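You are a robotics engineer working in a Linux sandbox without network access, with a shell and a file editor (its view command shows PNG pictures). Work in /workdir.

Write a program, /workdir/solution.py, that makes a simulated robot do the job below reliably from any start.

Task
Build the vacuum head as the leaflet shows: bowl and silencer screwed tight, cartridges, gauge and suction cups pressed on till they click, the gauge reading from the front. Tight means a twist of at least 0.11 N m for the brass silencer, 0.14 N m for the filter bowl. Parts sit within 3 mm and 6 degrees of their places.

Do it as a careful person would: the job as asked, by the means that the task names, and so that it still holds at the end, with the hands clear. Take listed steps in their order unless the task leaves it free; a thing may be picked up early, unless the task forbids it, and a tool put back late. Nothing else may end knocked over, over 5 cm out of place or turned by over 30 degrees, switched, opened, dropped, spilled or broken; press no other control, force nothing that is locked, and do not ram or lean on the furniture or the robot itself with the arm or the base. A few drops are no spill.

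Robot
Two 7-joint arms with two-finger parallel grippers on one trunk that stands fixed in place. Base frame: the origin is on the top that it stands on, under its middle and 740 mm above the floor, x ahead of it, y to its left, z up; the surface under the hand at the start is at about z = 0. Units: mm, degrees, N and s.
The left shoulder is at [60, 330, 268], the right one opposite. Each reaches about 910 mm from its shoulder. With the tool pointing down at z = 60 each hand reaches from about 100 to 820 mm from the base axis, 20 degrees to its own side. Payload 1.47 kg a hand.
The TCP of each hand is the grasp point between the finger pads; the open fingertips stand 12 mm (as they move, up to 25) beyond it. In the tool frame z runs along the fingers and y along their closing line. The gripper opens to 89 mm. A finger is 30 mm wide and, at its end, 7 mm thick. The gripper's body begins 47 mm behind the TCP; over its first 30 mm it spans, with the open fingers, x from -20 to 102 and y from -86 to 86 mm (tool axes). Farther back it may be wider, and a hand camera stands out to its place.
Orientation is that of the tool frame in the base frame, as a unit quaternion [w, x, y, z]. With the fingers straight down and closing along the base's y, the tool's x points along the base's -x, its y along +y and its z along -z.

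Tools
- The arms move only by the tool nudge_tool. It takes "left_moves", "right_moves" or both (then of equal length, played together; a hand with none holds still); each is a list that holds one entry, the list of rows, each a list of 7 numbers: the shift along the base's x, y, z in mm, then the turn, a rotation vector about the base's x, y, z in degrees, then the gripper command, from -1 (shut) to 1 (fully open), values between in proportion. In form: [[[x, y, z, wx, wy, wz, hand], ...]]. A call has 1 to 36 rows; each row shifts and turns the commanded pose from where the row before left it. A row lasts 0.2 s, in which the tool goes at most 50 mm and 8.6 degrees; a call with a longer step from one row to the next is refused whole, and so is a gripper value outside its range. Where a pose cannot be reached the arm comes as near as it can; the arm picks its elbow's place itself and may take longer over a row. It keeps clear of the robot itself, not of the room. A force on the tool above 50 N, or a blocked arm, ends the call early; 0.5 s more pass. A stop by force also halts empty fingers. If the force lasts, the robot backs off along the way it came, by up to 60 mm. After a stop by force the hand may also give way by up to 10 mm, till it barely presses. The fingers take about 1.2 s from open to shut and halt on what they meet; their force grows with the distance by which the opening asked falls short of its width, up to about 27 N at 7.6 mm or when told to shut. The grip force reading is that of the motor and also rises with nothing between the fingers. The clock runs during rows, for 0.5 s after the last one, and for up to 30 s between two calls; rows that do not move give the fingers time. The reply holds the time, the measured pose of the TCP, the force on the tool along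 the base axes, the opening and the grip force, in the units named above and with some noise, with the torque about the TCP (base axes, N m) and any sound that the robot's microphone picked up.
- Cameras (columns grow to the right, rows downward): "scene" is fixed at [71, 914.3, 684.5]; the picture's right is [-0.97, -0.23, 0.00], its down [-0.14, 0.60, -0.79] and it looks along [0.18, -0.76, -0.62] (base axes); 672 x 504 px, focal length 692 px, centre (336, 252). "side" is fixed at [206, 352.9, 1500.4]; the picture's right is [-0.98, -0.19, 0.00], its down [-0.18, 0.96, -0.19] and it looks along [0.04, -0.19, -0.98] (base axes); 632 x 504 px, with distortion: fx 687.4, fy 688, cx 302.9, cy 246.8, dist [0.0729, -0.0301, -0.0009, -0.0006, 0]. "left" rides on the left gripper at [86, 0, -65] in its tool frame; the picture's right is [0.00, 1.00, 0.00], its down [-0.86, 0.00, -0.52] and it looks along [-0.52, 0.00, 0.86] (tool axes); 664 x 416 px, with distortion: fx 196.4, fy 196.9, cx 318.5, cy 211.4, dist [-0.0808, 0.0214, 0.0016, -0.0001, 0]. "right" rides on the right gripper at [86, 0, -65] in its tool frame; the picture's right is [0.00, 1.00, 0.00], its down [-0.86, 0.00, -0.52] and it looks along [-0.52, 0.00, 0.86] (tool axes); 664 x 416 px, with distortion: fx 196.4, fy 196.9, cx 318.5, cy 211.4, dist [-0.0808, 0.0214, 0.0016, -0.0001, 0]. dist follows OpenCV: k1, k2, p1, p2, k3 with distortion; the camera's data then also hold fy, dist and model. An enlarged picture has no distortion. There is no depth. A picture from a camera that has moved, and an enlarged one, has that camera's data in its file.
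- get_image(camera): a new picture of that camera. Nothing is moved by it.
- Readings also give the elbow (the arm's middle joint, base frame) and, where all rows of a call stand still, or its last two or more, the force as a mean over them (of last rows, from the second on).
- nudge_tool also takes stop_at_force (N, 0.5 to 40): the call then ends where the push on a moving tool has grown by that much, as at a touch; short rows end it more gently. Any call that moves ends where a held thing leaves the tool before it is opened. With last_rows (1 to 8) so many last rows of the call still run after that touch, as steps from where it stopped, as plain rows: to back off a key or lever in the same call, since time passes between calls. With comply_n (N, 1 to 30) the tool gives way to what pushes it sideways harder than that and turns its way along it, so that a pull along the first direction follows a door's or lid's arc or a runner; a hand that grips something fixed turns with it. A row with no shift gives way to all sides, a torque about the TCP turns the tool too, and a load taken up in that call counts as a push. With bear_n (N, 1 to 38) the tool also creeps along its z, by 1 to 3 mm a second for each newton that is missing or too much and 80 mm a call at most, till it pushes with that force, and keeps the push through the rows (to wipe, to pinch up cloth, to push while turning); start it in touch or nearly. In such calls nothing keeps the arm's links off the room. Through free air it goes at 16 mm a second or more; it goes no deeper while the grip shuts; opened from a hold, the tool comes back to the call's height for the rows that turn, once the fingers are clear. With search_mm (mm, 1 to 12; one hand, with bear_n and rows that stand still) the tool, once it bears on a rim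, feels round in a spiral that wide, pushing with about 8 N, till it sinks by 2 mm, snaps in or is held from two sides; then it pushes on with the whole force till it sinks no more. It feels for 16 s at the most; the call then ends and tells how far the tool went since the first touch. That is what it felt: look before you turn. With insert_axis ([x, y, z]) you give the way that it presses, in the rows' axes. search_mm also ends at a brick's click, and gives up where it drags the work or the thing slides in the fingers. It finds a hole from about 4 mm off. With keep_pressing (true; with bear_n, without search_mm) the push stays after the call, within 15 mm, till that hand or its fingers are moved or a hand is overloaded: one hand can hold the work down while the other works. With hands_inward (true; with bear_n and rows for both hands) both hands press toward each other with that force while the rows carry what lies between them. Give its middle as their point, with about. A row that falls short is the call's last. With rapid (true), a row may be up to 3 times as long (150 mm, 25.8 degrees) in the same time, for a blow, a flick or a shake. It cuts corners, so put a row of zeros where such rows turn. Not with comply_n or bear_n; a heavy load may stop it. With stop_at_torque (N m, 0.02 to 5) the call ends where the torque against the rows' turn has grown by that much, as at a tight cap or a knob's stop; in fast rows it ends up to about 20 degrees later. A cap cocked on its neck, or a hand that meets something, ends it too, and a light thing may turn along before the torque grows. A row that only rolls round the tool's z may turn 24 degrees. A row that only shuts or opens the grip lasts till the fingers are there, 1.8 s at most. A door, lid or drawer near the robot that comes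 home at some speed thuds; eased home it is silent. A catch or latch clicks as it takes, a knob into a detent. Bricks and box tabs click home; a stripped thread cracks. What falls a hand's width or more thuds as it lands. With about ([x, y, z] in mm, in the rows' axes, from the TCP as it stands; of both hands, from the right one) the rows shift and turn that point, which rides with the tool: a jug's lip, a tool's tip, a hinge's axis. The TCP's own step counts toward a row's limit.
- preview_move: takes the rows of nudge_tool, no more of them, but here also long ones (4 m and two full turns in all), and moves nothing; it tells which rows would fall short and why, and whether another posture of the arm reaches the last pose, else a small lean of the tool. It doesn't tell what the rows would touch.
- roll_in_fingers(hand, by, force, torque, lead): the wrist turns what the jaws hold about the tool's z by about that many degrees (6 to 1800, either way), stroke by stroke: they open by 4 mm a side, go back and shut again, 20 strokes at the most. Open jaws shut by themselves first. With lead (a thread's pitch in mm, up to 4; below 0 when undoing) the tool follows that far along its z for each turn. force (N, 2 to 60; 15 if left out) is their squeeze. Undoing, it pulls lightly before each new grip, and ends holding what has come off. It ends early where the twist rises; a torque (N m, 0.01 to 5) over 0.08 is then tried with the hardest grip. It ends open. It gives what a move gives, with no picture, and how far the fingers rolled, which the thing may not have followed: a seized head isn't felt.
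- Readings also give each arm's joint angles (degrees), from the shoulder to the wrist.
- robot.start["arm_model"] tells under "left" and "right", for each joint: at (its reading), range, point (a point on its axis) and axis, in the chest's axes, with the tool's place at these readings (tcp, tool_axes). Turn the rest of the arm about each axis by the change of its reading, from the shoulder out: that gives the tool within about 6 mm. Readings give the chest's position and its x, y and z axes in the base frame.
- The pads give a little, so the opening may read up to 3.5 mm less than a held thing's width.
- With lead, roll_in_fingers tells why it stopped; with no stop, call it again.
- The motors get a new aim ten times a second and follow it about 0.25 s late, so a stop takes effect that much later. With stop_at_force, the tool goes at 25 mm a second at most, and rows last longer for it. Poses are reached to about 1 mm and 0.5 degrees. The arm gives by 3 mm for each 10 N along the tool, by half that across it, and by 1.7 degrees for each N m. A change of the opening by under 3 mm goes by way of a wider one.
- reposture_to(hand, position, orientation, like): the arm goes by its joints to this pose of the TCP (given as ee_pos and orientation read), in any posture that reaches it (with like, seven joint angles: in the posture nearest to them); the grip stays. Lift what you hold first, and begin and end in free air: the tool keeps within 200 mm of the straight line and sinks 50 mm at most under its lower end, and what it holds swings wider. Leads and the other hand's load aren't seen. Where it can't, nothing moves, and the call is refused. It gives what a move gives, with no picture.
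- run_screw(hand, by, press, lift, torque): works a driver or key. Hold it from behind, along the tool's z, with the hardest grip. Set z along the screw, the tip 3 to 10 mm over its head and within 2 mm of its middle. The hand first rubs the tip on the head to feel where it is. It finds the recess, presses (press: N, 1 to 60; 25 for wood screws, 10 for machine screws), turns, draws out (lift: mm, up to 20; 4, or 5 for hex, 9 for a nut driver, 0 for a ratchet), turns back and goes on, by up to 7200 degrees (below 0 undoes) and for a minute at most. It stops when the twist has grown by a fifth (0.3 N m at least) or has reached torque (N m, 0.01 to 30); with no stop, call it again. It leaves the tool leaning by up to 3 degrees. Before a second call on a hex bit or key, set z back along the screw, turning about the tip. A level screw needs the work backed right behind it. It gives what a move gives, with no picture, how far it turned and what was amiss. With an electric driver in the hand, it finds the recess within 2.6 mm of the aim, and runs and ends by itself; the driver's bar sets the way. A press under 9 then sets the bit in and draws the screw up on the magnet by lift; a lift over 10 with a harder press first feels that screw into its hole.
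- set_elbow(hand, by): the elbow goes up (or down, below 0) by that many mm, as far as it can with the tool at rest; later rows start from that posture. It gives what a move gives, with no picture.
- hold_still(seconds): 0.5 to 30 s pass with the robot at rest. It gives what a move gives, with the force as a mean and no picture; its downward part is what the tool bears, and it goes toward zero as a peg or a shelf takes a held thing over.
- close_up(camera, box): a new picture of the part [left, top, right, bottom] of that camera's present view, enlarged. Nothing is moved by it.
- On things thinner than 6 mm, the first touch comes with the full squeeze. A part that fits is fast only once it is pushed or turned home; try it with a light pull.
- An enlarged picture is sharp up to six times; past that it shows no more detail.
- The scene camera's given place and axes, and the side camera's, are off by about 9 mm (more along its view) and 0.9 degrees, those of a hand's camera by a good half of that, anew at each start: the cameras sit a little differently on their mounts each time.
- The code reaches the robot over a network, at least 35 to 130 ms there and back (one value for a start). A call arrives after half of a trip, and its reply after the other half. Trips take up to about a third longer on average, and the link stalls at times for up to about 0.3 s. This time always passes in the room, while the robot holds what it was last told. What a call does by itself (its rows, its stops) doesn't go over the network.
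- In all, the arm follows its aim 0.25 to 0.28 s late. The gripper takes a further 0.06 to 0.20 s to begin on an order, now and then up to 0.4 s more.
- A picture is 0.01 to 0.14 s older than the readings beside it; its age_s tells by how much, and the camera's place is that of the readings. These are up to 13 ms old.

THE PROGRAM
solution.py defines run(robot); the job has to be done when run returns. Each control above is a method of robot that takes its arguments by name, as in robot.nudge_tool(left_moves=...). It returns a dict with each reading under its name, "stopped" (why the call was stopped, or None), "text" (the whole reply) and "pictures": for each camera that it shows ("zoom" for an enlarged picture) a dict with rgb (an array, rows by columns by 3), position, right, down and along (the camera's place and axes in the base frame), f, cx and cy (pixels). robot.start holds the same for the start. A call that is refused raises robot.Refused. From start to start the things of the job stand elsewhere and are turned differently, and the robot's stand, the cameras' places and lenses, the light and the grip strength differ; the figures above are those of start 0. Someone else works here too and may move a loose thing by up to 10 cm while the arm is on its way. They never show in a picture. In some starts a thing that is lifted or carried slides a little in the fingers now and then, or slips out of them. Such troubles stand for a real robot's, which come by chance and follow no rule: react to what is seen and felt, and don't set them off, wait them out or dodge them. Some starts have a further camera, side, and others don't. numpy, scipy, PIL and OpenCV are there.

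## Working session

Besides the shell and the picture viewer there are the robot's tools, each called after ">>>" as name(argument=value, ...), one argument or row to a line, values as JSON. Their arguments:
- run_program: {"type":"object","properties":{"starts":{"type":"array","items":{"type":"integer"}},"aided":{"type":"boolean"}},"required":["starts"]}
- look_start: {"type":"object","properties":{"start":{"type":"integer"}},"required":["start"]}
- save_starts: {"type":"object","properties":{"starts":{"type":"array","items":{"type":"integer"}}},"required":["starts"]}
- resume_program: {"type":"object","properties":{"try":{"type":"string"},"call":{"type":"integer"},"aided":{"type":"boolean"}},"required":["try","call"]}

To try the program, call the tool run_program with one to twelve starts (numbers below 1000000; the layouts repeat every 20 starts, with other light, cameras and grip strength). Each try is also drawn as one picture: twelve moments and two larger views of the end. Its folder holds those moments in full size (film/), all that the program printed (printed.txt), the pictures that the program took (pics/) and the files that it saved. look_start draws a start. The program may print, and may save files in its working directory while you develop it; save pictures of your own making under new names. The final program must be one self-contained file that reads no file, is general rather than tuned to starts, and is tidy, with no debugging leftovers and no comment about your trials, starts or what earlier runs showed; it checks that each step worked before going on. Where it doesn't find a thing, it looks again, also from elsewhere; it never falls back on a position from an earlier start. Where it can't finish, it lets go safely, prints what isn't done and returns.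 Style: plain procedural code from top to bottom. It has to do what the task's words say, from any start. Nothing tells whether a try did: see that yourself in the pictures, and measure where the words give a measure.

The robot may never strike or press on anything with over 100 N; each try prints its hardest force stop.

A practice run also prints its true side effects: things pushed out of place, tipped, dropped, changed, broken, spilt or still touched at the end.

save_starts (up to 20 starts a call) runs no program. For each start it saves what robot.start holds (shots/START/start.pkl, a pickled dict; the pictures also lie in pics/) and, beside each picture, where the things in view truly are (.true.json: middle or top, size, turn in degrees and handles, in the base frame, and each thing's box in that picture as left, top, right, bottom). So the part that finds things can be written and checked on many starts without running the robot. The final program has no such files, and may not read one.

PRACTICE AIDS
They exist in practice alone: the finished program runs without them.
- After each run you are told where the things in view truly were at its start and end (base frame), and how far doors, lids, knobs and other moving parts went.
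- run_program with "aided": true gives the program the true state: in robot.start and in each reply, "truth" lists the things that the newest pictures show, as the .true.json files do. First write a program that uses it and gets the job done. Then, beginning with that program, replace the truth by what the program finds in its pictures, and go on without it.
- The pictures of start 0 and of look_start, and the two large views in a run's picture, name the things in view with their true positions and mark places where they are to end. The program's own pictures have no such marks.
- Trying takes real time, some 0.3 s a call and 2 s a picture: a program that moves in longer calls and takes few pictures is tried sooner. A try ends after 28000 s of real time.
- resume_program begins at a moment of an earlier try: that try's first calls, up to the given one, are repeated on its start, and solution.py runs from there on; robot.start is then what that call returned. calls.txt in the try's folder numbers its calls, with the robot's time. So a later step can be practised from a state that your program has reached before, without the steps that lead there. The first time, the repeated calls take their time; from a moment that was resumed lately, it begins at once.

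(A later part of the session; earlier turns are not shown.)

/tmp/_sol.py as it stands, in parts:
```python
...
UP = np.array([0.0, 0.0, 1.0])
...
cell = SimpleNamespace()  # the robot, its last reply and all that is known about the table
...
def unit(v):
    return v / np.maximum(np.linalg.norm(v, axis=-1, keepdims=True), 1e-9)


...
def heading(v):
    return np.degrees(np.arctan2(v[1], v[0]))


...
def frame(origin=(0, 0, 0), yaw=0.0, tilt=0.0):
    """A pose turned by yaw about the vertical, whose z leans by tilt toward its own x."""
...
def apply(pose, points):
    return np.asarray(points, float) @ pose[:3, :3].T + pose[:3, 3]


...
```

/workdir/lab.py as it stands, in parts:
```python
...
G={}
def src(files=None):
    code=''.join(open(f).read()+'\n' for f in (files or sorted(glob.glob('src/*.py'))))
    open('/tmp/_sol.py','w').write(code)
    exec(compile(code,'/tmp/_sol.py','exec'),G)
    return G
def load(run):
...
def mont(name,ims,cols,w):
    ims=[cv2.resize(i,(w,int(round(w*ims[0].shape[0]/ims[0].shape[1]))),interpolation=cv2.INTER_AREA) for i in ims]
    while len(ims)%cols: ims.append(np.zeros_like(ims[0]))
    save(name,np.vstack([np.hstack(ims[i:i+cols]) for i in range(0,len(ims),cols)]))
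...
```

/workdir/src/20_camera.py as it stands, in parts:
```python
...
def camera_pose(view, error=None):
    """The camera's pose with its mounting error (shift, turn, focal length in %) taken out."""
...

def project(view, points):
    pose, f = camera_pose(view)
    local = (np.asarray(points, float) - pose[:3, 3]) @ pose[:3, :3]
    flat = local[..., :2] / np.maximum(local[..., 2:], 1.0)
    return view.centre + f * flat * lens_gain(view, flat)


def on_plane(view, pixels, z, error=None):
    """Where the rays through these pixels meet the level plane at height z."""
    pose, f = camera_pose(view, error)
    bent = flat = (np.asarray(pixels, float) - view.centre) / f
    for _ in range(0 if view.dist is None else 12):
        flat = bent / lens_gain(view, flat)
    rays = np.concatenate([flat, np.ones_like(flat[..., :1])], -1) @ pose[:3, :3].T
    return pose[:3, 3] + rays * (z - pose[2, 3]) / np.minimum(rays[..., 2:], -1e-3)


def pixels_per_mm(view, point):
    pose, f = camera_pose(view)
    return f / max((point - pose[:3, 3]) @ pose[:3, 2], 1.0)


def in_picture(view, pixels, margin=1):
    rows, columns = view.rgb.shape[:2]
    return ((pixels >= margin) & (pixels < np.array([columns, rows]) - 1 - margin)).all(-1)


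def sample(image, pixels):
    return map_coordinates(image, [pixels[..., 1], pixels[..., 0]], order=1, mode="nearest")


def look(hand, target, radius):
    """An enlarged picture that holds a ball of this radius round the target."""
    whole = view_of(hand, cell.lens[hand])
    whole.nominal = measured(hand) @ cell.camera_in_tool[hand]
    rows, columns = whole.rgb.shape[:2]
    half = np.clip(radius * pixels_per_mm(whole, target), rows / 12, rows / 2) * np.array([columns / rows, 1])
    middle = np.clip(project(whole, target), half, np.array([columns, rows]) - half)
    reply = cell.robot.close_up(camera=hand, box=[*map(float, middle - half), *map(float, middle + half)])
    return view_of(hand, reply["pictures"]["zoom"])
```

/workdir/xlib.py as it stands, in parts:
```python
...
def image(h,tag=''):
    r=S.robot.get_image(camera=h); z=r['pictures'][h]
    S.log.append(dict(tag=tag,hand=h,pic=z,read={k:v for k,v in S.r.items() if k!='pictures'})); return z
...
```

View /tmp/a.png

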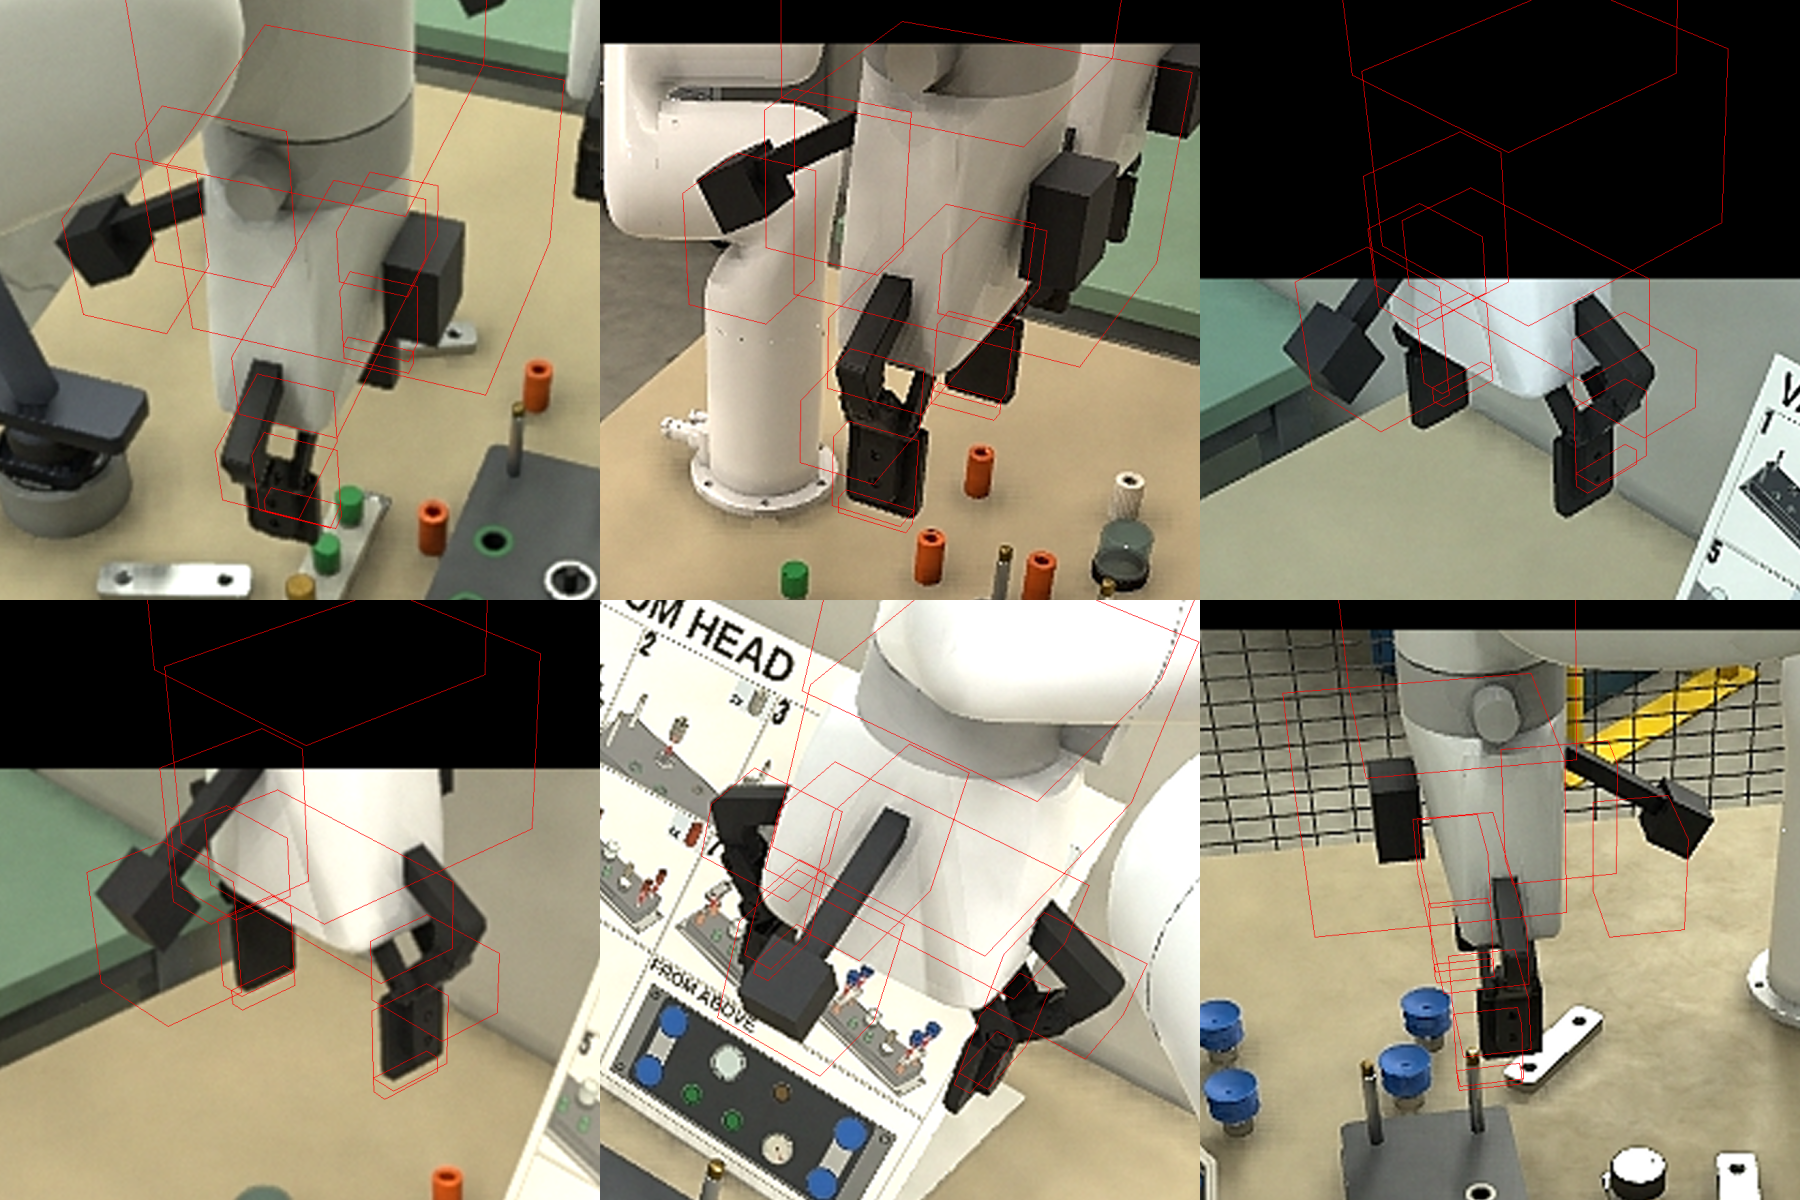

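```bash
cd /workdir
cat > src/25_edges.py <<'EOF'
# ---------------------------------------------------------------- colours and edges

def log_colour(rgb):
    """Brightness, red over green and blue over green, as logarithms."""
    red, green, blue = np.moveaxis(np.log(np.asarray(rgb, np.float32) + 10.0), -1, 0)
    return np.stack([(red + green + blue) / 3, red - green, blue - green], -1)


def table_colour(view):
    """The commonest warm colour in the picture."""
    colours = log_colour(view.rgb[::3, ::3]).reshape(-1, 3)
    warmth = colours[:, 1] - colours[:, 2]
    return np.median(colours[warmth > np.percentile(warmth, 80) - 0.12], axis=0)


def colour_mask(view, name):
    """The pixels that have this colour, judged against the table's so that the light drops out."""
    if name not in view.cache:
        light, red, blue = np.moveaxis(log_colour(cv2.GaussianBlur(view.rgb, (0, 0), 0.8))
                                       - cell.table_colour[view.hand], -1, 0)
        plain = (blue - red > 0.13) & (blue < 0.6) & (red > -0.3)
        view.cache.update(
            blue=(blue > 0.55) & (red < -0.2),
            orange=red > 0.45,
            green=(red < -0.3) & (blue < 0.3),
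            brass=(blue < -0.15) & (red > 0.04) & (red < 0.4),
            pale=plain & (light > -0.55),
            metal=plain & (light > -1.0),
            glass=(blue - red > 0.13) & (blue < 0.6) & (red > -0.45),
            dark=light < -0.7)
    return view.cache[name]


def contrast(view):
    """Brightness and two colour differences, in parts of the table's brightness."""
    if "contrast" not in view.cache:
        red, green, blue = np.moveaxis(view.rgb.astype(np.float32), -1, 0)
        channels = np.stack([(red + green + blue) / 3, 1.5 * (red - green), red + green - 2 * blue])
        view.cache["contrast"] = channels / np.float32(np.exp(cell.table_colour[view.hand][0]))
    return view.cache["contrast"]


def edge_strength(view, pixels, normals, blur):
    """From 0 to 1: how clearly an edge with that normal runs through each pixel."""
    if ("edges", blur) not in view.cache:
        smooth = np.array([cv2.GaussianBlur(channel, (0, 0), blur) for channel in contrast(view)])
        down, right = np.gradient(smooth * np.float32(2.5 * np.hypot(blur, 1.0)), axis=(1, 2))
        view.cache["edges", blur] = np.dstack([(right * right).sum(0), (right * down).sum(0),
                                               (down * down).sum(0)])
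    xx, xy, yy = np.moveaxis(nearest(view.cache["edges", blur], pixels), -1, 0)
    across = xx * normals[..., 0] ** 2 + 2 * xy * normals[..., 0] * normals[..., 1] + yy * normals[..., 1] ** 2
    across, along = np.sqrt(np.abs(across)), np.sqrt(np.abs(xx + yy - across))
    return np.clip((across - 1.5 * along) / (across + 0.12), 0.0, 1.0)


def picture_normals(view, points, tangents):
    """The pixels of points on an outline, and the outline's normals there."""
    pixels = project(view, points)
    along = unit(project(view, points + 0.1 * tangents) - pixels)
    return pixels, along[..., ::-1] * [1, -1]


def nearest_edges(view, pixels, normals, reach):
    """Along each normal, the strongest edge within about this many pixels, and its weight."""
    steps = np.linspace(-1.0, 1.0, 41) * (reach + 3.0)
    lines = pixels[:, None] + steps[:, None] * normals[:, None]
    spacing = steps[1] - steps[0]
    slopes = [gaussian_filter1d(sample(channel, lines), max(0.9 / spacing, 1.0), order=1, mode="nearest")
              for channel in contrast(view)]
    slope = np.linalg.norm(slopes, axis=0) / spacing
    peaks = (slope[:, 1:-1] >= slope[:, :-2]) & (slope[:, 1:-1] > slope[:, 2:])
    merit = peaks * np.minimum(slope[:, 1:-1], 0.08) * np.exp(-(steps[1:-1] / reach) ** 2)
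    rows, best = np.arange(len(pixels)), merit.argmax(1) + 1
    before, peak, after = (slope[rows, best + k] for k in (-1, 0, 1))
    between = np.clip(0.5 * (after - before) / np.maximum(2 * peak - before - after, 1e-9), -0.5, 0.5)
    weight = np.minimum(merit.max(1) / 0.025, 1.0) * in_picture(view, pixels, reach)
    return pixels + (steps[best] + between * spacing)[:, None] * normals, weight


def circle(centre, radius, count):
    """Points and tangents of a level circle."""
    angles = np.arange(count) * 2 * np.pi / count
    spokes = np.column_stack([np.cos(angles), np.sin(angles), np.zeros(count)])
    return np.asarray(centre, float) + radius * spokes, np.cross(UP, spokes)


EOF
python3 - <<'EOF'
import re
s=open('/workdir/src/20_camera.py').read()
s=s.replace('''def look(hand''','''def nearest(image, pixels):
    columns = np.clip(pixels[..., 0] + 0.5, 0, image.shape[1] - 1).astype(int)
    return image[np.clip(pixels[..., 1] + 0.5, 0, image.shape[0] - 1).astype(int), columns]


def look(hand''').replace('''def project(view, points):
    pose, f = camera_pose(view)''','''def project(view, points, error=None):
    pose, f = camera_pose(view, error)''').replace('def on_plane(view, pixels, z, error=None):','def on_plane(view, pixels, z):').replace('''    pose, f = camera_pose(view, error)
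    bent''','''    pose, f = camera_pose(view)
    bent''')
open('/workdir/src/20_camera.py','w').write(s.rstrip()+'\n\n\n')
EOF
cat > src/30_block.py <<'EOF'
# ---------------------------------------------------------------- the block

BLOCK_TOP = 50.0
GREEN_PORTS = ((-32.0, 68.0), (-32.0, 4.0))
GAUGE_PORT, SILENCER_PORT, FILTER_PORT = (-30.0, -64.0), (34.0, -35.0), (30.0, 45.0)
POSTS = ((37.0, 135.0), (-37.0, 135.0), (37.0, -135.0), (-37.0, -135.0))
RINGS = [(port, 13.5) for port in GREEN_PORTS] + [(GAUGE_PORT, 10.5), (SILENCER_PORT, 12.0)]


def block_likeness(view, block):
    """From 0 to 1: a dark top with a light ring round the gauge's port and the filter's."""
    grid = np.array([[x, y, BLOCK_TOP] for x in (-50, 0, 50) for y in (-150, -100, -10, 100, 150)])
    light = contrast(view)[0]
    pixels = project(view, apply(block, grid))
    top = nearest(light, pixels)
    plain = in_picture(view, pixels) & (np.abs(top / np.median(top) - 1) < 0.35) & (top < 0.8)
    rings = []
    for port, radius in ((GAUGE_PORT, 9.0), (FILTER_PORT, 16.0)):
        band = [circle([*port, BLOCK_TOP], radius + wider, 16)[0] for wider in np.arange(-5, 9)]
        rings.append(np.mean(nearest(light, project(view, apply(block, band))).max(0) > 1.4 * np.median(top)))
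    return plain.mean() * np.mean(rings)


def block_in(view):
    """The block's rough pose from its two green rings, with its likeness."""
    green = cv2.dilate(colour_mask(view, "green").astype(np.uint8), np.ones((3, 3)))
    _, _, stats, _ = cv2.connectedComponentsWithStats(green)
    middles = stats[1:, :2] + (stats[1:, 2:4] - 1) / 2
    spots = on_plane(view, middles[stats[1:, 4] >= 20], BLOCK_TOP)
    best = (0.0, None)
    for first in spots:
        for second in spots:
            if abs(np.linalg.norm(first - second) - 64.0) < 8.0:
                block = frame(yaw=heading(first - second) - 90.0)
                block[:2, 3] = ((first + second) / 2 - apply(block, [*np.mean(GREEN_PORTS, 0), 0]))[:2]
                best = max(best, (block_likeness(view, block), block), key=lambda found: found[0])
    return best


def fit_rings(views, block):
    """The camera's mounting error and the block's pose that best explain the rings in these views."""
    points, tangents = map(np.concatenate, zip(*[circle([*port, BLOCK_TOP], r, 40) for port, r in RINGS]))
    hand = views[0].hand
    spread = np.array([3.0, 3.0, 3.0, 1.0, 1.0, 1.0, 1.0])
    guess = np.r_[cell.mount_error[hand], block[:2, 3], heading(block[:3, 0])]

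    def placed(values):
        return frame([*values[7:9], 0.0], values[9])

    def misfit(values):
        world = apply(placed(values), points)
        return np.concatenate([((project(view, world, values[:7]) - edges) * normals).sum(1) * weight
                               for view, (edges, weight, normals) in zip(views, seen)]
                              + [values[:7] / spread])

    for reach in (None, 2.0, 1.2, 1.0):
        cell.mount_error[hand], block, seen = guess[:7], placed(guess), []
        for view in views:
            pixels, normals = picture_normals(view, apply(block, points), tangents @ block[:3, :3].T)
            scale = pixels_per_mm(view, block[:3, 3] + UP * BLOCK_TOP)
            if reach is None:
                shifts = square_of_shifts(14.0 * scale, 1.0)
                match = edge_strength(view, pixels + shifts[:, None], normals, 1.5).mean(1)
                pixels = pixels + shifts[match.argmax()]
            seen.append((*nearest_edges(view, pixels, normals, (reach or 2.0) * scale), normals))
        guess = least_squares(misfit, guess, loss="soft_l1", f_scale=0.4).x
    cell.mount_error[hand] = guess[:7]
    agreeing = np.concatenate([weight for _, weight, _ in seen]) * (np.abs(misfit(guess)[:-7]) < 0.8)
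    return placed(guess), agreeing.mean()


def square_of_shifts(reach, step):
    steps = np.arange(-round(reach / step), round(reach / step) + 1) * step
    return np.stack(np.meshgrid(steps, steps), -1).reshape(-1, 2)


EOF
cat > /tmp/t.py <<'EOF'
from lab import *
import time
g=src(); cell=g['cell']; np.set_printoptions(precision=2,suppress=True,linewidth=150)
for s in range(20):
    st=pickle.load(open(f'shots/{s}/start.pkl','rb'))
    class R: start=st
    g['connect'](R); cell.table_colour={}
    out=[]
    for h in g['HANDS']:
        v=g['view_of'](h,st['pictures'][h]); cell.table_colour[h]=g['table_colour'](v)
        sc,b=g['block_in'](v)
        out.append(f"{h[0]} {cell.table_colour[h]} {sc:.2f} "+('-' if b is None else f"{b[:2,3].round()} {g['heading'](b[:3,0]):.1f}"))
    print(s,' | '.join(out))
for r in ('008_start11','008_start14','008_start25','008_start42'):
    V,d=load(r); cell.table_colour={}
    for h in g['HANDS']:
        W=[v for v in V if v.hand==h]
        if not W: continue
        cell.table_colour[h]=g['table_colour']([v for v in W if v.tag=='survey'][1])
        print('  ',[g['table_colour'](v).round(2).tolist() for v in W if v.tag!='cal'][:6])
        sc,b=g['block_in']([v for v in W if v.tag=='survey'][0]); t=time.time()
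        if b is None: sc,b=g['block_in'](W[1])
        B,ag=g['fit_rings']([v for v in W if v.tag=='cal'],b)
        print(r,h,round(sc,2),b[:2,3],'->',B[:2,3],round(g['heading'](B[:3,0]),2),cell.mount_error[h],round(ag,2),round(time.time()-t,1))
EOF
python3 - < /tmp/t.py
```

```text
0 l [ 4.71  0.08 -0.24] 1.00 [367.  39.] -0.0 | r [ 4.67  0.1  -0.25] 1.00 [367.  48.] -0.7
1 l [ 4.66  0.02 -0.2 ] 1.00 [370.  97.] 0.5 | r [ 4.62  0.07 -0.22] 1.00 [360.  97.] -1.2
2 l [ 4.84  0.13 -0.26] 1.00 [362. 251.] 0.1 | r [ 4.55  0.09 -0.27] 1.00 [367. 241.] -0.2
3 l [ 4.83  0.07 -0.22] 1.00 [365.   1.] 0.4 | r [ 4.68  0.08 -0.21] 0.93 [353.   5.] -0.1
4 l [ 4.83  0.14 -0.26] 1.00 [416.  47.] 0.1 | r [ 4.92  0.15 -0.27] 0.84 [414.  51.] -0.3
5 l [ 4.78  0.11 -0.26] 0.93 [417. -56.] 0.1 | r [ 4.61  0.09 -0.26] 0.76 [412. -47.] 0.0
6 l [ 4.77  0.07 -0.25] 1.00 [372. -46.] 0.9 | r [ 4.7   0.08 -0.25] 1.00 [368. -45.] -0.7
7 l [ 4.62  0.09 -0.24] 1.00 [369.  51.] -0.0 | r [ 4.7   0.16 -0.27] 1.00 [365.  46.] -0.9
8 l [ 4.76  0.07 -0.25] 1.00 [415.  -1.] -1.1 | r [ 4.8   0.08 -0.25] 0.97 [411.   3.] 1.3
9 l [ 4.92  0.08 -0.22] 0.88 [408. -14.] 0.9 | r [ 4.79  0.08 -0.23] 0.97 [415.  -3.] -0.7
10 l [ 4.63  0.06 -0.24] 1.00 [417.   2.] -0.3 | r [ 4.5   0.03 -0.23] 0.88 [421.   1.] -0.2
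11 l [ 4.72  0.08 -0.26] 1.00 [417. -55.] 0.7 | r [ 4.77  0.09 -0.29] 0.94 [417. -57.] 0.1
12 l [ 4.77  0.1  -0.28] 1.00 [417.   0.] 0.4 | r [ 4.84  0.15 -0.31] 0.97 [413.   5.] -0.3
13 l [ 4.82  0.12 -0.27] 0.94 [418. -40.] 0.9 | r [ 5.09  0.13 -0.28] 1.00 [422. -57.] -1.1
14 l [ 4.64  0.11 -0.24] 1.00 [410.  98.] 0.6 | r [ 4.88  0.12 -0.25] 0.97 [425.  98.] -0.5
15 l [ 4.74  0.07 -0.21] 1.00 [412.  -3.] -0.5 | r [ 4.66  0.08 -0.24] 1.00 [420.  -2.] 0.8
16 l [ 4.7   0.1  -0.26] 0.88 [423. -61.] -0.1 | r [ 4.73  0.12 -0.29] 1.00 [414. -47.] 0.4
17 l [ 4.68  0.14 -0.25] 0.97 [419.   1.] -0.7 | r [ 5.1   0.08 -0.22] 1.00 [419.   6.] -0.8
18 l [ 5.    0.08 -0.26] 1.00 [414.  48.] -0.2 | r [ 4.85  0.13 -0.3 ] 1.00 [413.  52.] -0.8
19 l [ 4.82  0.12 -0.27] 1.00 [416. -53.] -0.2 | r [ 4.61  0.11 -0.27] 0.84 [419. -41.] -0.0
   [[4.880000114440918, 0.07000000029802322, -0.25999999046325684], [4.960000038146973, 0.07000000029802322, -0.25999999046325684], [4.820000171661377, 0.07999999821186066, -0.25], [4.809999942779541, 0.07999999821186066, -0.25999999046325684], [4.880000114440918, 0.07000000029802322, -0.27000001072883606], [4.929999828338623, 0.07000000029802322, -0.27000001072883606]]
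008_start11 left 0.27 [415.72 -52.83] -> [419.09 -50.39] -0.13 [ 0.21 -2.55 10.04 -0.22  0.56  0.36 -0.28] 1.0 0.2
   [[4.840000152587891, 0.09000000357627869, -0.2800000011920929], [4.980000019073486, 0.07999999821186066, -0.2800000011920929], [4.730000019073486, 0.09000000357627869, -0.2800000011920929], [4.920000076293945, 0.09000000357627869, -0.27000001072883606], [4.809999942779541, 0.09000000357627869, -0.28999999165534973]]
008_start11 right 1.0 [419.72 -54.4 ] -> [418.35 -50.83] -0.01 [ 0.69  1.75 -2.95 -0.15  0.09  0.11 -0.36] 1.0 0.1
   [[4.840000152587891, 0.10999999940395355, -0.23999999463558197], [4.869999885559082, 0.10000000149011612, -0.23000000417232513], [4.710000038146973, 0.10999999940395355, -0.23999999463558197], [4.789999961853027, 0.10999999940395355, -0.23999999463558197], [4.789999961853027, 0.10999999940395355, -0.23999999463558197], [4.760000228881836, 0.10999999940395355, -0.25]]
008_start14 left 0.3 [422.38  96.95] -> [415.24  99.14] -0.14 [ -9.39 -11.68 -10.72  -2.7    0.77   1.16   8.05] 0.28 0.1
   [[4.980000019073486, 0.10999999940395355, -0.23999999463558197], [5.099999904632568, 0.10999999940395355, -0.25], [4.880000114440918, 0.11999999731779099, -0.25], [4.869999885559082, 0.11999999731779099, -0.23999999463558197], [4.840000152587891, 0.11999999731779099, -0.25999999046325684], [4.889999866485596, 0.10999999940395355, -0.25]]
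008_start14 right 1.0 [420.87 109.07] -> [417.86 100.19] -0.06 [ 0.27 -5.99  0.2   0.21  0.23  0.26 -0.01] 1.0 0.1
   [[4.96999979019165, 0.15000000596046448, -0.27000001072883606], [4.980000019073486, 0.14000000059604645, -0.2800000011920929], [4.670000076293945, 0.14000000059604645, -0.27000001072883606], [4.730000019073486, 0.15000000596046448, -0.2800000011920929], [4.809999942779541, 0.15000000596046448, -0.2800000011920929], [4.769999980926514, 0.15000000596046448, -0.2800000011920929]]
008_start25 left 0.3 [411.23 -62.89] -> [416.28 -50.51] -0.26 [ 5.56 -5.83 -0.17  0.39 -0.28 -0.57  0.21] 0.55 0.1
   [[4.840000152587891, 0.10999999940395355, -0.25], [4.860000133514404, 0.10999999940395355, -0.25], [4.619999885559082, 0.11999999731779099, -0.23999999463558197], [4.909999847412109, 0.10999999940395355, -0.23999999463558197], [4.789999961853027, 0.11999999731779099, -0.25]]
008_start25 right 1.0 [412.32 -46.71] -> [418.25 -50.25] 0.03 [-3.74 -5.35 -7.58 -0.35 -0.44  0.05 -0.02] 1.0 0.1
   [[4.929999828338623, 0.07000000029802322, -0.1899999976158142], [4.940000057220459, 0.07000000029802322, -0.20000000298023224], [4.699999809265137, 0.07999999821186066, -0.20000000298023224], [4.940000057220459, 0.07000000029802322, -0.1899999976158142]]
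008_start42 right 1.0 [366.93 256.55] -> [367.23 248.05] 0.33 [  0.64  -2.64 -18.37   0.24   0.07  -0.18  11.4 ] 0.49 0.1
```

```bash
cd /workdir && sed -i 's/square_of_shifts(14.0 \* scale, 1.0)/square_of_shifts(30.0 * scale, 1.5)/; s/normals, 1.5).mean(1)/normals, 2.0).mean(1)/; s/spread = np.array(\[3.0, 3.0, 3.0, 1.0, 1.0, 1.0, 1.0\])/spread = np.array([4.0, 4.0, 6.0, 1.0, 1.0, 1.0, 0.3])/' src/30_block.py && cat > /tmp/t.py <<'EOF'
from lab import *
import time
from scipy.optimize import least_squares
g=src(); cell=g['cell']; np.set_printoptions(precision=2,suppress=True,linewidth=150)
globals().update({k:g[k] for k in 'frame apply circle project picture_normals nearest_edges heading'.split()})
sets=[]
for r in ('008_start11','008_start14','008_start25','008_start42'):
    V,d=load(r); cell.table_colour={}
    for h in g['HANDS']:
        W=[v for v in V if v.hand==h]
        if not W: continue
        cell.table_colour[h]=g['table_colour']([v for v in W if v.tag=='survey'][1])
        sc,b=g['block_in'](g['view_of'](h,d['start']['pictures'][h])); t=time.time()
        C=[v for v in W if v.tag=='cal']
        B,ag=g['fit_rings'](C,b)
        print(r,h,round(sc,2),b[:2,3],'->',B[:2,3],round(g['heading'](B[:3,0]),2),cell.mount_error[h],round(ag,2),round(time.time()-t,1))
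        p,t=map(np.concatenate, zip(*[circle([*port, 50], r, 40) for port, r in g['RINGS']]))
        obs=[]
        for v in C:
            px,n=picture_normals(v,apply(B,p),t@B[:3,:3].T); e,w=nearest_edges(v,px,n,2.0); obs.append((v,e,w,n))
        sets.append((obs,np.r_[cell.mount_error[h][:6],B[:2,3],heading(B[:3,0])]))
r0=np.array([[*port,r] for port,r in g['RINGS']])
def res(x):
    R=r0+x[:12].reshape(4,3); p=np.concatenate([circle([a,b,50],r,40)[0] for a,b,r in R]); out=[x[:2]*100,x[3:4]*100]
    for i,(obs,_) in enumerate(sets):
        y=x[13+9*i:22+9*i]
        for v,e,w,n in obs: out.append(((project(v,apply(frame([*y[6:8],0],y[8]),p),np.r_[y[:6],x[12]])-e)*n).sum(1)*w)
    return np.concatenate(out)
s=least_squares(res,np.r_[np.zeros(13),np.concatenate([y for _,y in sets])],loss='soft_l1',f_scale=.4)
print(r0+s.x[:12].reshape(4,3),s.x[12],np.std(s.fun)); print(s.x[13:].reshape(-1,9))
EOF
python3 - < /tmp/t.py
```

```text
008_start11 left 1.0 [416.55 -55.98] -> [419.09 -50.39] -0.12 [ 0.21 -2.51  9.76 -0.21  0.56  0.35 -0.15] 1.0 0.2
008_start11 right 0.94 [415.58 -56.93] -> [418.35 -50.84] -0.02 [ 0.7   1.84 -3.33 -0.13  0.09  0.12 -0.19] 1.0 0.2
008_start14 left 1.0 [410.38  97.88] -> [415.81  97.38] 0.36 [-3.49 -7.14  5.9  -1.99  0.08  0.13  0.08] 0.3 0.2
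008_start14 right 0.97 [424.58  98.16] -> [417.86 100.19] -0.08 [ 0.31 -5.99  0.19  0.21  0.22  0.28 -0.01] 1.0 0.2
008_start25 left 0.91 [425.38 -54.58] -> [417.83 -49.4 ] -0.57 [ 5.78 -7.59 -1.42  0.29 -0.17 -0.23  0.4 ] 1.0 0.2
008_start25 right 0.97 [422.32 -48.06] -> [418.25 -50.24] 0.1 [-3.85 -5.35 -7.62 -0.34 -0.41 -0.01 -0.  ] 1.0 0.2
008_start42 right 0.62 [364.02 258.21] -> [366.25 249.47] 2.4 [  4.46  -5.09 -15.91  -0.02  -0.31  -3.45   8.82] 0.33 0.2
[[-32.    68.    13.5 ]
 [-32.     4.01  13.49]
 [-29.98 -64.    10.58]
 [ 34.01 -34.98  11.99]] 0.17601535013109937 0.6606144399382133
[[  1.8   -2.35   9.08  -0.17   0.01   1.22 419.07 -50.36  -1.15]
 [  6.89   2.52  -4.01  -0.04  -2.07   3.83 418.36 -50.83  -4.34]
 [-25.92  -4.01   8.08  -2.04   8.06 -13.33 416.72  96.62  16.13]
 [  6.38  -5.55  -0.12   0.25  -1.76   3.67 417.89 100.2   -4.03]
 [ 27.08  -3.79   1.06   0.44  -7.09  11.32 418.06 -49.38 -14.05]
 [ -4.87  -5.27  -8.02  -0.34  -0.09  -0.55 418.2  -50.23   0.72]
 [-86.94  69.8   47.53  -0.52  46.39 -79.38 368.24 248.91  91.47]]
```

```bash
cd /workdir && rm -f /tmp/a.png; cat > /tmp/t.py <<'EOF'
from lab import *
g=src(); cell=g['cell']; np.set_printoptions(precision=2,suppress=True,linewidth=150)
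globals().update({k:g[k] for k in 'frame apply circle project picture_normals nearest_edges heading'.split()})
ims=[]
for r,h in (('008_start14','left'),('008_start42','right')):
    V,d=load(r); cell.table_colour={}
    W=[v for v in V if v.hand==h]
    cell.table_colour[h]=g['table_colour']([v for v in W if v.tag=='survey'][1])
    sc,B=g['block_in'](g['view_of'](h,d['start']['pictures'][h]))
    p,t=map(np.concatenate, zip(*[circle([*port, 50], r, 40) for port, r in g['RINGS']]))
    for v in [v for v in W if v.tag=='cal']:
        px,n=picture_normals(v,apply(B,p),t@B[:3,:3].T); sc=g['pixels_per_mm'](v,B[:3,3]+[0,0,50])
        sh=g['square_of_shifts'](30*sc,1.5); m=g['edge_strength'](v,px+sh[:,None],n,2.0).mean(1); print(sc,m.max(),sh[m.argmax()])
        im=v.rgb.copy()
        for q in px: cv2.circle(im,tuple(q.round().astype(int)),1,(255,0,0),-1)
        for q in px+sh[m.argmax()]: cv2.circle(im,tuple(q.round().astype(int)),1,(255,255,0),-1)
        ims.append(im)
mont('/tmp/a.png',ims,3,560)
EOF
python3 - < /tmp/t.py
```

```text
1.8845283647670075 0.34268673592771515 [0.  4.5]
1.8593843459285795 0.3209799677808866 [  3. -18.]
1.8386136959073018 0.2928894507016565 [15.  -4.5]
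1.868487880400868 0.4410078618559172 [-21.  12.]
1.895732119330151 0.5399881231016999 [16.5 16.5]
1.8129181440933926 0.3024354631042195 [ 7.5 -3. ]
```

View /tmp/a.png

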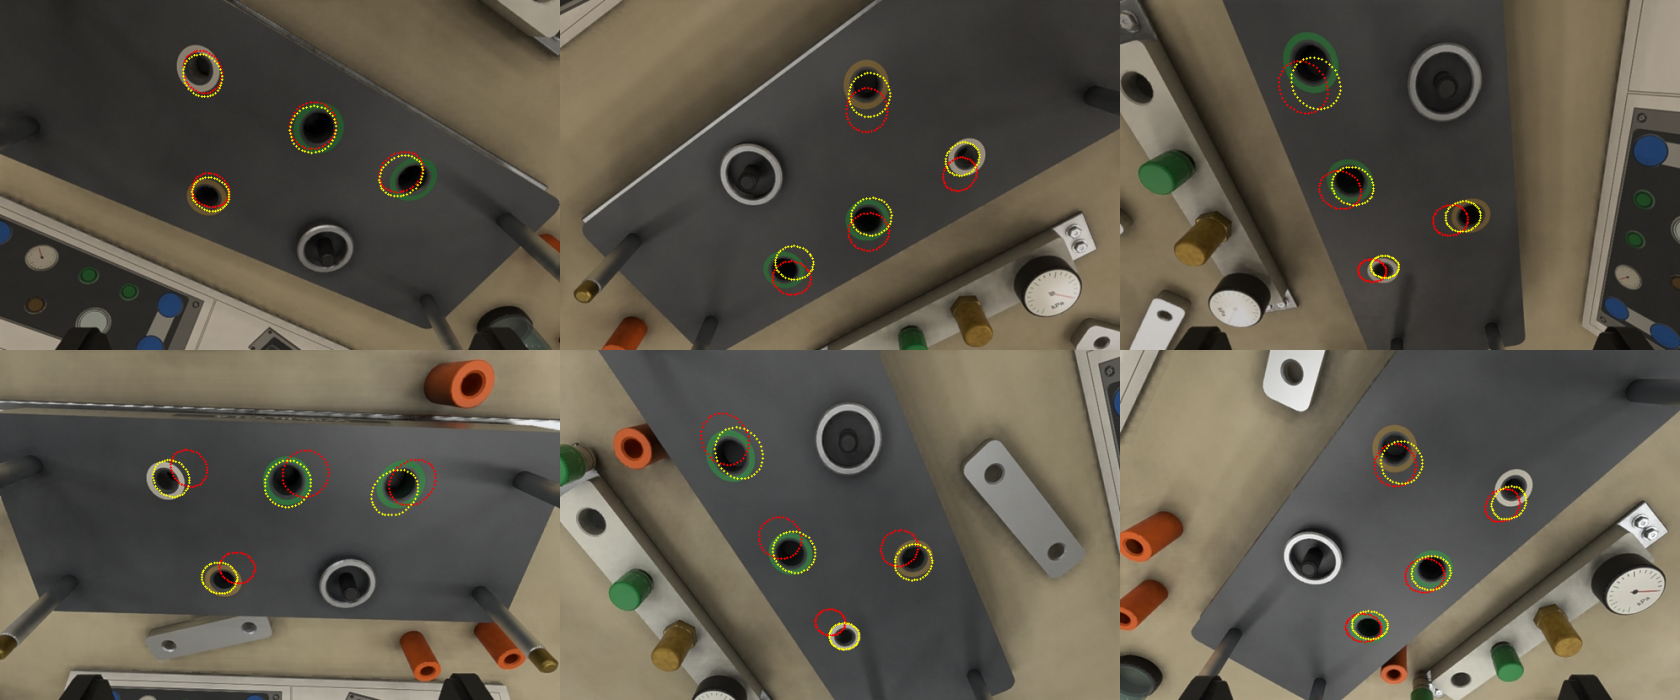

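```bash
cd /workdir && python3 - <<'EOF'
s=open('src/30_block.py').read()
a=s.index('def fit_rings'); b=s.index('def square_of_shifts')
s=s[:a]+'''def ring_edges(view, block, search, reach):
    """Finds each ring within search mm of its place, and its edge within reach mm of that."""
    found = []
    for port, radius in RINGS:
        points, tangents = circle([*port, BLOCK_TOP], radius, 40)
        pixels, normals = picture_normals(view, apply(block, points), tangents @ block[:3, :3].T)
        scale = pixels_per_mm(view, apply(block, points[0]))
        shifts = square_of_shifts(search * scale, 1.5)
        match = edge_strength(view, pixels + shifts[:, None], normals, 2.0).mean(1)
        found.append((points, normals, *nearest_edges(view, pixels + shifts[match.argmax()], normals, reach * scale)))
    return [np.concatenate(column) for column in zip(*found)]


def fit_rings(views, block):
    """Sets the camera's mounting error from the rings; gives the block's pose and the share that fits."""
    hand = views[0].hand
    guess = np.r_[cell.mount_error[hand], block[:2, 3], heading(block[:3, 0])]

    def placed(values):
        return frame([*values[7:9], 0.0], values[9])

    def misfit(values):
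        return np.concatenate([((project(view, apply(placed(values), points), values[:7]) - edges)
                                * normals).sum(1) * weight for view, (points, normals, edges, weight) in seen]
                              + [values[:7] / MOUNT_SPREAD])

    for search, reach in ((24.0, 2.0), (6.0, 1.5), (0.0, 1.0), (0.0, 1.0)):
        seen = [(view, ring_edges(view, placed(guess), search, reach)) for view in views]
        guess = least_squares(misfit, guess, loss="soft_l1", f_scale=0.4).x
        cell.mount_error[hand] = guess[:7]
    weights = np.concatenate([edges[3] for _, edges in seen])
    return placed(guess), np.mean(weights * (np.abs(misfit(guess)[:-7]) < 0.8))


'''+s[b:]
s=s.replace('''

def block_likeness''','''MOUNT_SPREAD = np.array([4.0, 4.0, 8.0, 0.7, 0.7, 0.7, 0.1])


def block_likeness''',1)
open('src/30_block.py','w').write(s)
EOF
cat > /tmp/t.py <<'EOF'
from lab import *
import time
from scipy.optimize import least_squares
g=src(); cell=g['cell']; np.set_printoptions(precision=2,suppress=True,linewidth=150)
globals().update({k:g[k] for k in 'frame apply circle project picture_normals nearest_edges heading'.split()})
sets=[]; cal={}
for r in ('008_start11','008_start14','008_start25','008_start42'):
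    V,d=load(r); cell.table_colour={}; cell.block={}
    for h in g['HANDS']:
        W=[v for v in V if v.hand==h]
        if not W: continue
        cell.table_colour[h]=g['table_colour']([v for v in W if v.tag=='survey'][1])
        sc,b=g['block_in'](g['view_of'](h,d['start']['pictures'][h])); t=time.time()
        C=[v for v in W if v.tag=='cal']
        B,ag=g['fit_rings'](C,b)
        print(r,h,'->',B[:2,3],round(g['heading'](B[:3,0]),2),cell.mount_error[h],round(ag,2),round(time.time()-t,1))
        C+=[v for v in W if v.tag in('survey','pre brass silencer','pre vacuum gauge') and g['in_picture'](v,project(v,apply(B,[-32,4,50])),10)]
        B,ag=g['fit_rings'](C,B); cell.block[h]=B
        print(r,h,len(C),' ',B[:2,3],round(g['heading'](B[:3,0]),2),cell.mount_error[h],round(ag,2),round(time.time()-t,1))
        sets.append(([(v,g['ring_edges'](v,B,0,1)) for v in C],np.r_[cell.mount_error[h][:6],B[:2,3],heading(B[:3,0])]))
    cal[r]=dict(block=cell.block,mount_error=cell.mount_error,table_colour=cell.table_colour)
pickle.dump(cal,open('cal008.pkl','wb'))
r0=np.array([[*port,r] for port,r in g['RINGS']])
def res(x):
    R=r0+x[:12].reshape(4,3); p=np.concatenate([circle([a,b,50+x[13]],r,40)[0] for a,b,r in R]); out=[x[:2]*100,x[3:4]*100]
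    for i,(obs,_) in enumerate(sets):
        y=x[14+9*i:23+9*i]; out.append(y[:6]/g['MOUNT_SPREAD'][:6]*.3)
        for v,(_,n,e,w) in obs: out.append(((project(v,apply(frame([*y[6:8],0],y[8]),p),np.r_[y[:6],x[12]])-e)*n).sum(1)*w)
    return np.concatenate(out)
s=least_squares(res,np.r_[np.zeros(14),np.concatenate([y for _,y in sets])],loss='soft_l1',f_scale=.4)
print(r0+s.x[:12].reshape(4,3),s.x[12:14],np.std(s.fun)); print(s.x[14:].reshape(-1,9))
EOF
python3 - < /tmp/t.py
```

```text
008_start11 left -> [419.09 -50.39] -0.01 [ 0.05 -2.47  9.49 -0.19  0.62  0.26 -0.02] 1.0 0.2
008_start11 left 4   [419.1  -50.39] -0.21 [ 0.37 -2.38  9.48 -0.17  0.5   0.43 -0.  ] 0.87 0.3
008_start11 right -> [418.35 -50.84] 0.02 [ 0.63  1.92 -3.69 -0.11  0.11  0.09 -0.02] 1.0 0.2
008_start11 right 4   [418.31 -50.85] 0.08 [ 0.73  1.64 -3.74 -0.18  0.1   0.02 -0.01] 0.99 0.3
008_start14 left -> [417.67  99.6 ] 0.07 [-2.55 -0.8  20.54 -0.1  -0.13  0.01  0.05] 1.0 0.2
008_start14 left 4   [417.67  99.6 ] 0.08 [-2.54 -0.74 20.41 -0.09 -0.13  0.01  0.12] 0.88 0.4
008_start14 right -> [417.86 100.19] -0.01 [ 0.2  -5.99  0.18  0.21  0.26  0.22 -0.  ] 1.0 0.2
008_start14 right 4   [417.92 100.21] 0.13 [-0.34 -5.54  0.22  0.31  0.4   0.12  0.  ] 1.0 0.3
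008_start25 left -> [417.83 -49.42] -0.66 [ 5.87 -7.67 -0.65  0.27 -0.2  -0.15  0.05] 1.0 0.2
008_start25 left 4   [417.82 -49.42] -0.0 [ 4.82 -7.73 -0.76  0.27  0.13 -0.72  0.08] 0.85 0.4
008_start25 right -> [418.24 -50.24] 0.15 [-3.94 -5.34 -7.62 -0.34 -0.38 -0.05  0.  ] 1.0 0.2
008_start25 right 4   [418.24 -50.22] 0.6 [-4.74 -5.19 -7.61 -0.32 -0.14 -0.44  0.01] 1.0 0.3
008_start42 right -> [367.82 249.67] 0.4 [ 1.28 -1.61 12.    0.74 -0.1  -0.19  0.02] 1.0 0.2
008_start42 right 4   [367.82 249.66] 0.56 [ 1.04 -1.59 11.95  0.74 -0.02 -0.33  0.05] 1.0 0.3
[[-32.    68.    13.51]
 [-32.     4.02  13.52]
 [-30.   -63.95  10.58]
 [ 33.97 -34.96  12.02]] [0.26 6.68] 0.2006027101925276
[[  0.41   1.06   3.23  -0.17   0.5    0.42 419.09 -50.4   -0.21]
 [  0.77   5.22 -10.03  -0.14   0.1   -0.02 418.3  -50.86   0.12]
 [ -2.54   2.81  14.46  -0.06  -0.13   0.01 417.67  99.58   0.08]
 [ -0.29  -1.92  -6.03   0.35   0.38   0.15 417.93 100.19   0.1 ]
 [  4.87  -4.24  -6.83   0.28   0.12  -0.73 417.83 -49.43   0.01]
 [ -4.68  -1.61 -13.87  -0.29  -0.15  -0.4  418.26 -50.23   0.56]
 [  0.98   1.94   5.82   0.76   0.    -0.36 367.84 249.63   0.6 ]]
```

```bash
cd /workdir && rm -f /tmp/a.png; cat >> lab.py <<'EOF'
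def load008(r):
    V,d=load(r)
    for k,x in pickle.load(open('cal008.pkl','rb'))[r].items(): setattr(G['cell'],k,x)
    return V,d
np.set_printoptions(precision=2,suppress=True,linewidth=150)
EOF
cat > /tmp/t.py <<'EOF'
from lab import *
g=src(); cell=g['cell']; globals().update({k:g[k] for k in 'frame apply circle project on_plane camera_pose'.split()})
V,d=load008('008_start11'); B=np.array([418,-50,0]); k=664/900
def P(i,x,y,z=0): return on_plane(V[i],np.array([x,y])*k,z)-B
def Y(i,x,y,yy):
    c=camera_pose(V[i])[0][:3,3]-B; p=P(i,x,y); return c+(p-c)*(yy-c[1])/(p[1]-c[1])
a=P(3,260,170); b=P(11,688,294); print('foot',a,b,P(4,312,455),P(12,628,512))
print('side',Y(3,0,126,a[1]),Y(11,899,346,b[1]),Y(4,90,561,a[1]))
print('stand',P(4,130,430),P(12,778,526),P(11,878,322))
print('plate',P(3,317,147,5),P(3,482,146,5),P(11,417,362,5),P(11,552,362,5))
print('rack plate',P(3,553,237,3),P(3,594,237,3),P(11,325,424,3),P(11,357,424,3))
print('far edge',P(4,0,312),P(4,100,480),P(12,899,318),P(12,800,480),' near',P(4,835,500)+B,' left',P(12,400,41)+B)
print('column flange',P(4,708,380,10)+B,P(12,190,425,10)+B,'trunk',P(3,757,430,40)+B)
ims=[]
def box(im,v,x,y,z,c=(255,0,0)):
    for zz in z:
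        q=project(v,B+np.array([[x[0],y[0],zz],[x[1],y[0],zz],[x[1],y[1],zz],[x[0],y[1],zz]]))*2+.5; cv2.polylines(im,[q.round().astype(np.int32)],True,c,1)
for i in (7,14,19,18):
    v=V[i]; im=cv2.resize(v.rgb,None,fx=2,fy=2,interpolation=cv2.INTER_CUBIC)
    box(im,v,(-161,-129),(-98,102),(0,22)); box(im,v,(-161,-129),(-124,128),(4,),(0,0,255)); box(im,v,(-62,62),(-160,160),(50,)); box(im,v,(-66,66),(-192,192),(5,),(0,0,255))
    r=g['finger_reach'](v.gap)
    for s in (1,-1):
        q=project(v,apply(v.tool,[[15.5,s*v.gap/2,r-40],[15.5,s*v.gap/2,r],[-15.5,s*v.gap/2,r],[-15.5,s*v.gap/2,r-40]]))*2+.5; cv2.polylines(im,[q.round().astype(np.int32)],True,(255,255,0),1)
    ims.append(im)
mont('/tmp/a.png',ims,2,850)
EOF
python3 - < /tmp/t.py
```

```text
foot [ 112.65 -169.51    0.  ] [181.73 242.8    0.  ] [ 112.67 -166.46    0.  ] [177.15 241.51   0.  ]
side [ 112.77 -169.51  235.84] [222.41 242.8  164.99] [ 237.56 -169.51  171.71]
stand [ 303.88 -196.32    0.  ] [364.96 216.64   0.  ] [366.18 216.88   0.  ]
plate [  63.57 -184.15    5.  ] [ -63.82 -185.35    5.  ] [-61.86 185.07   5.  ] [ 65.97 183.75   5.  ]
rack plate [-127.05 -123.37    3.  ] [-161.87 -123.53    3.  ] [-158.78  120.78    3.  ] [-126.24  120.35    3.  ]
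far edge [ 378.99 -318.08    0.  ] [ 362.74 -131.77    0.  ] [382.51 460.59   0.  ] [364.27 283.2    0.  ]  near [ -79.23 -158.73    0.  ]  left [354.97 598.91   0.  ]
column flange [ 124.07 -309.45   10.  ] [126.32 316.85  10.  ] trunk [ 78.89 -10.39  40.  ]
```

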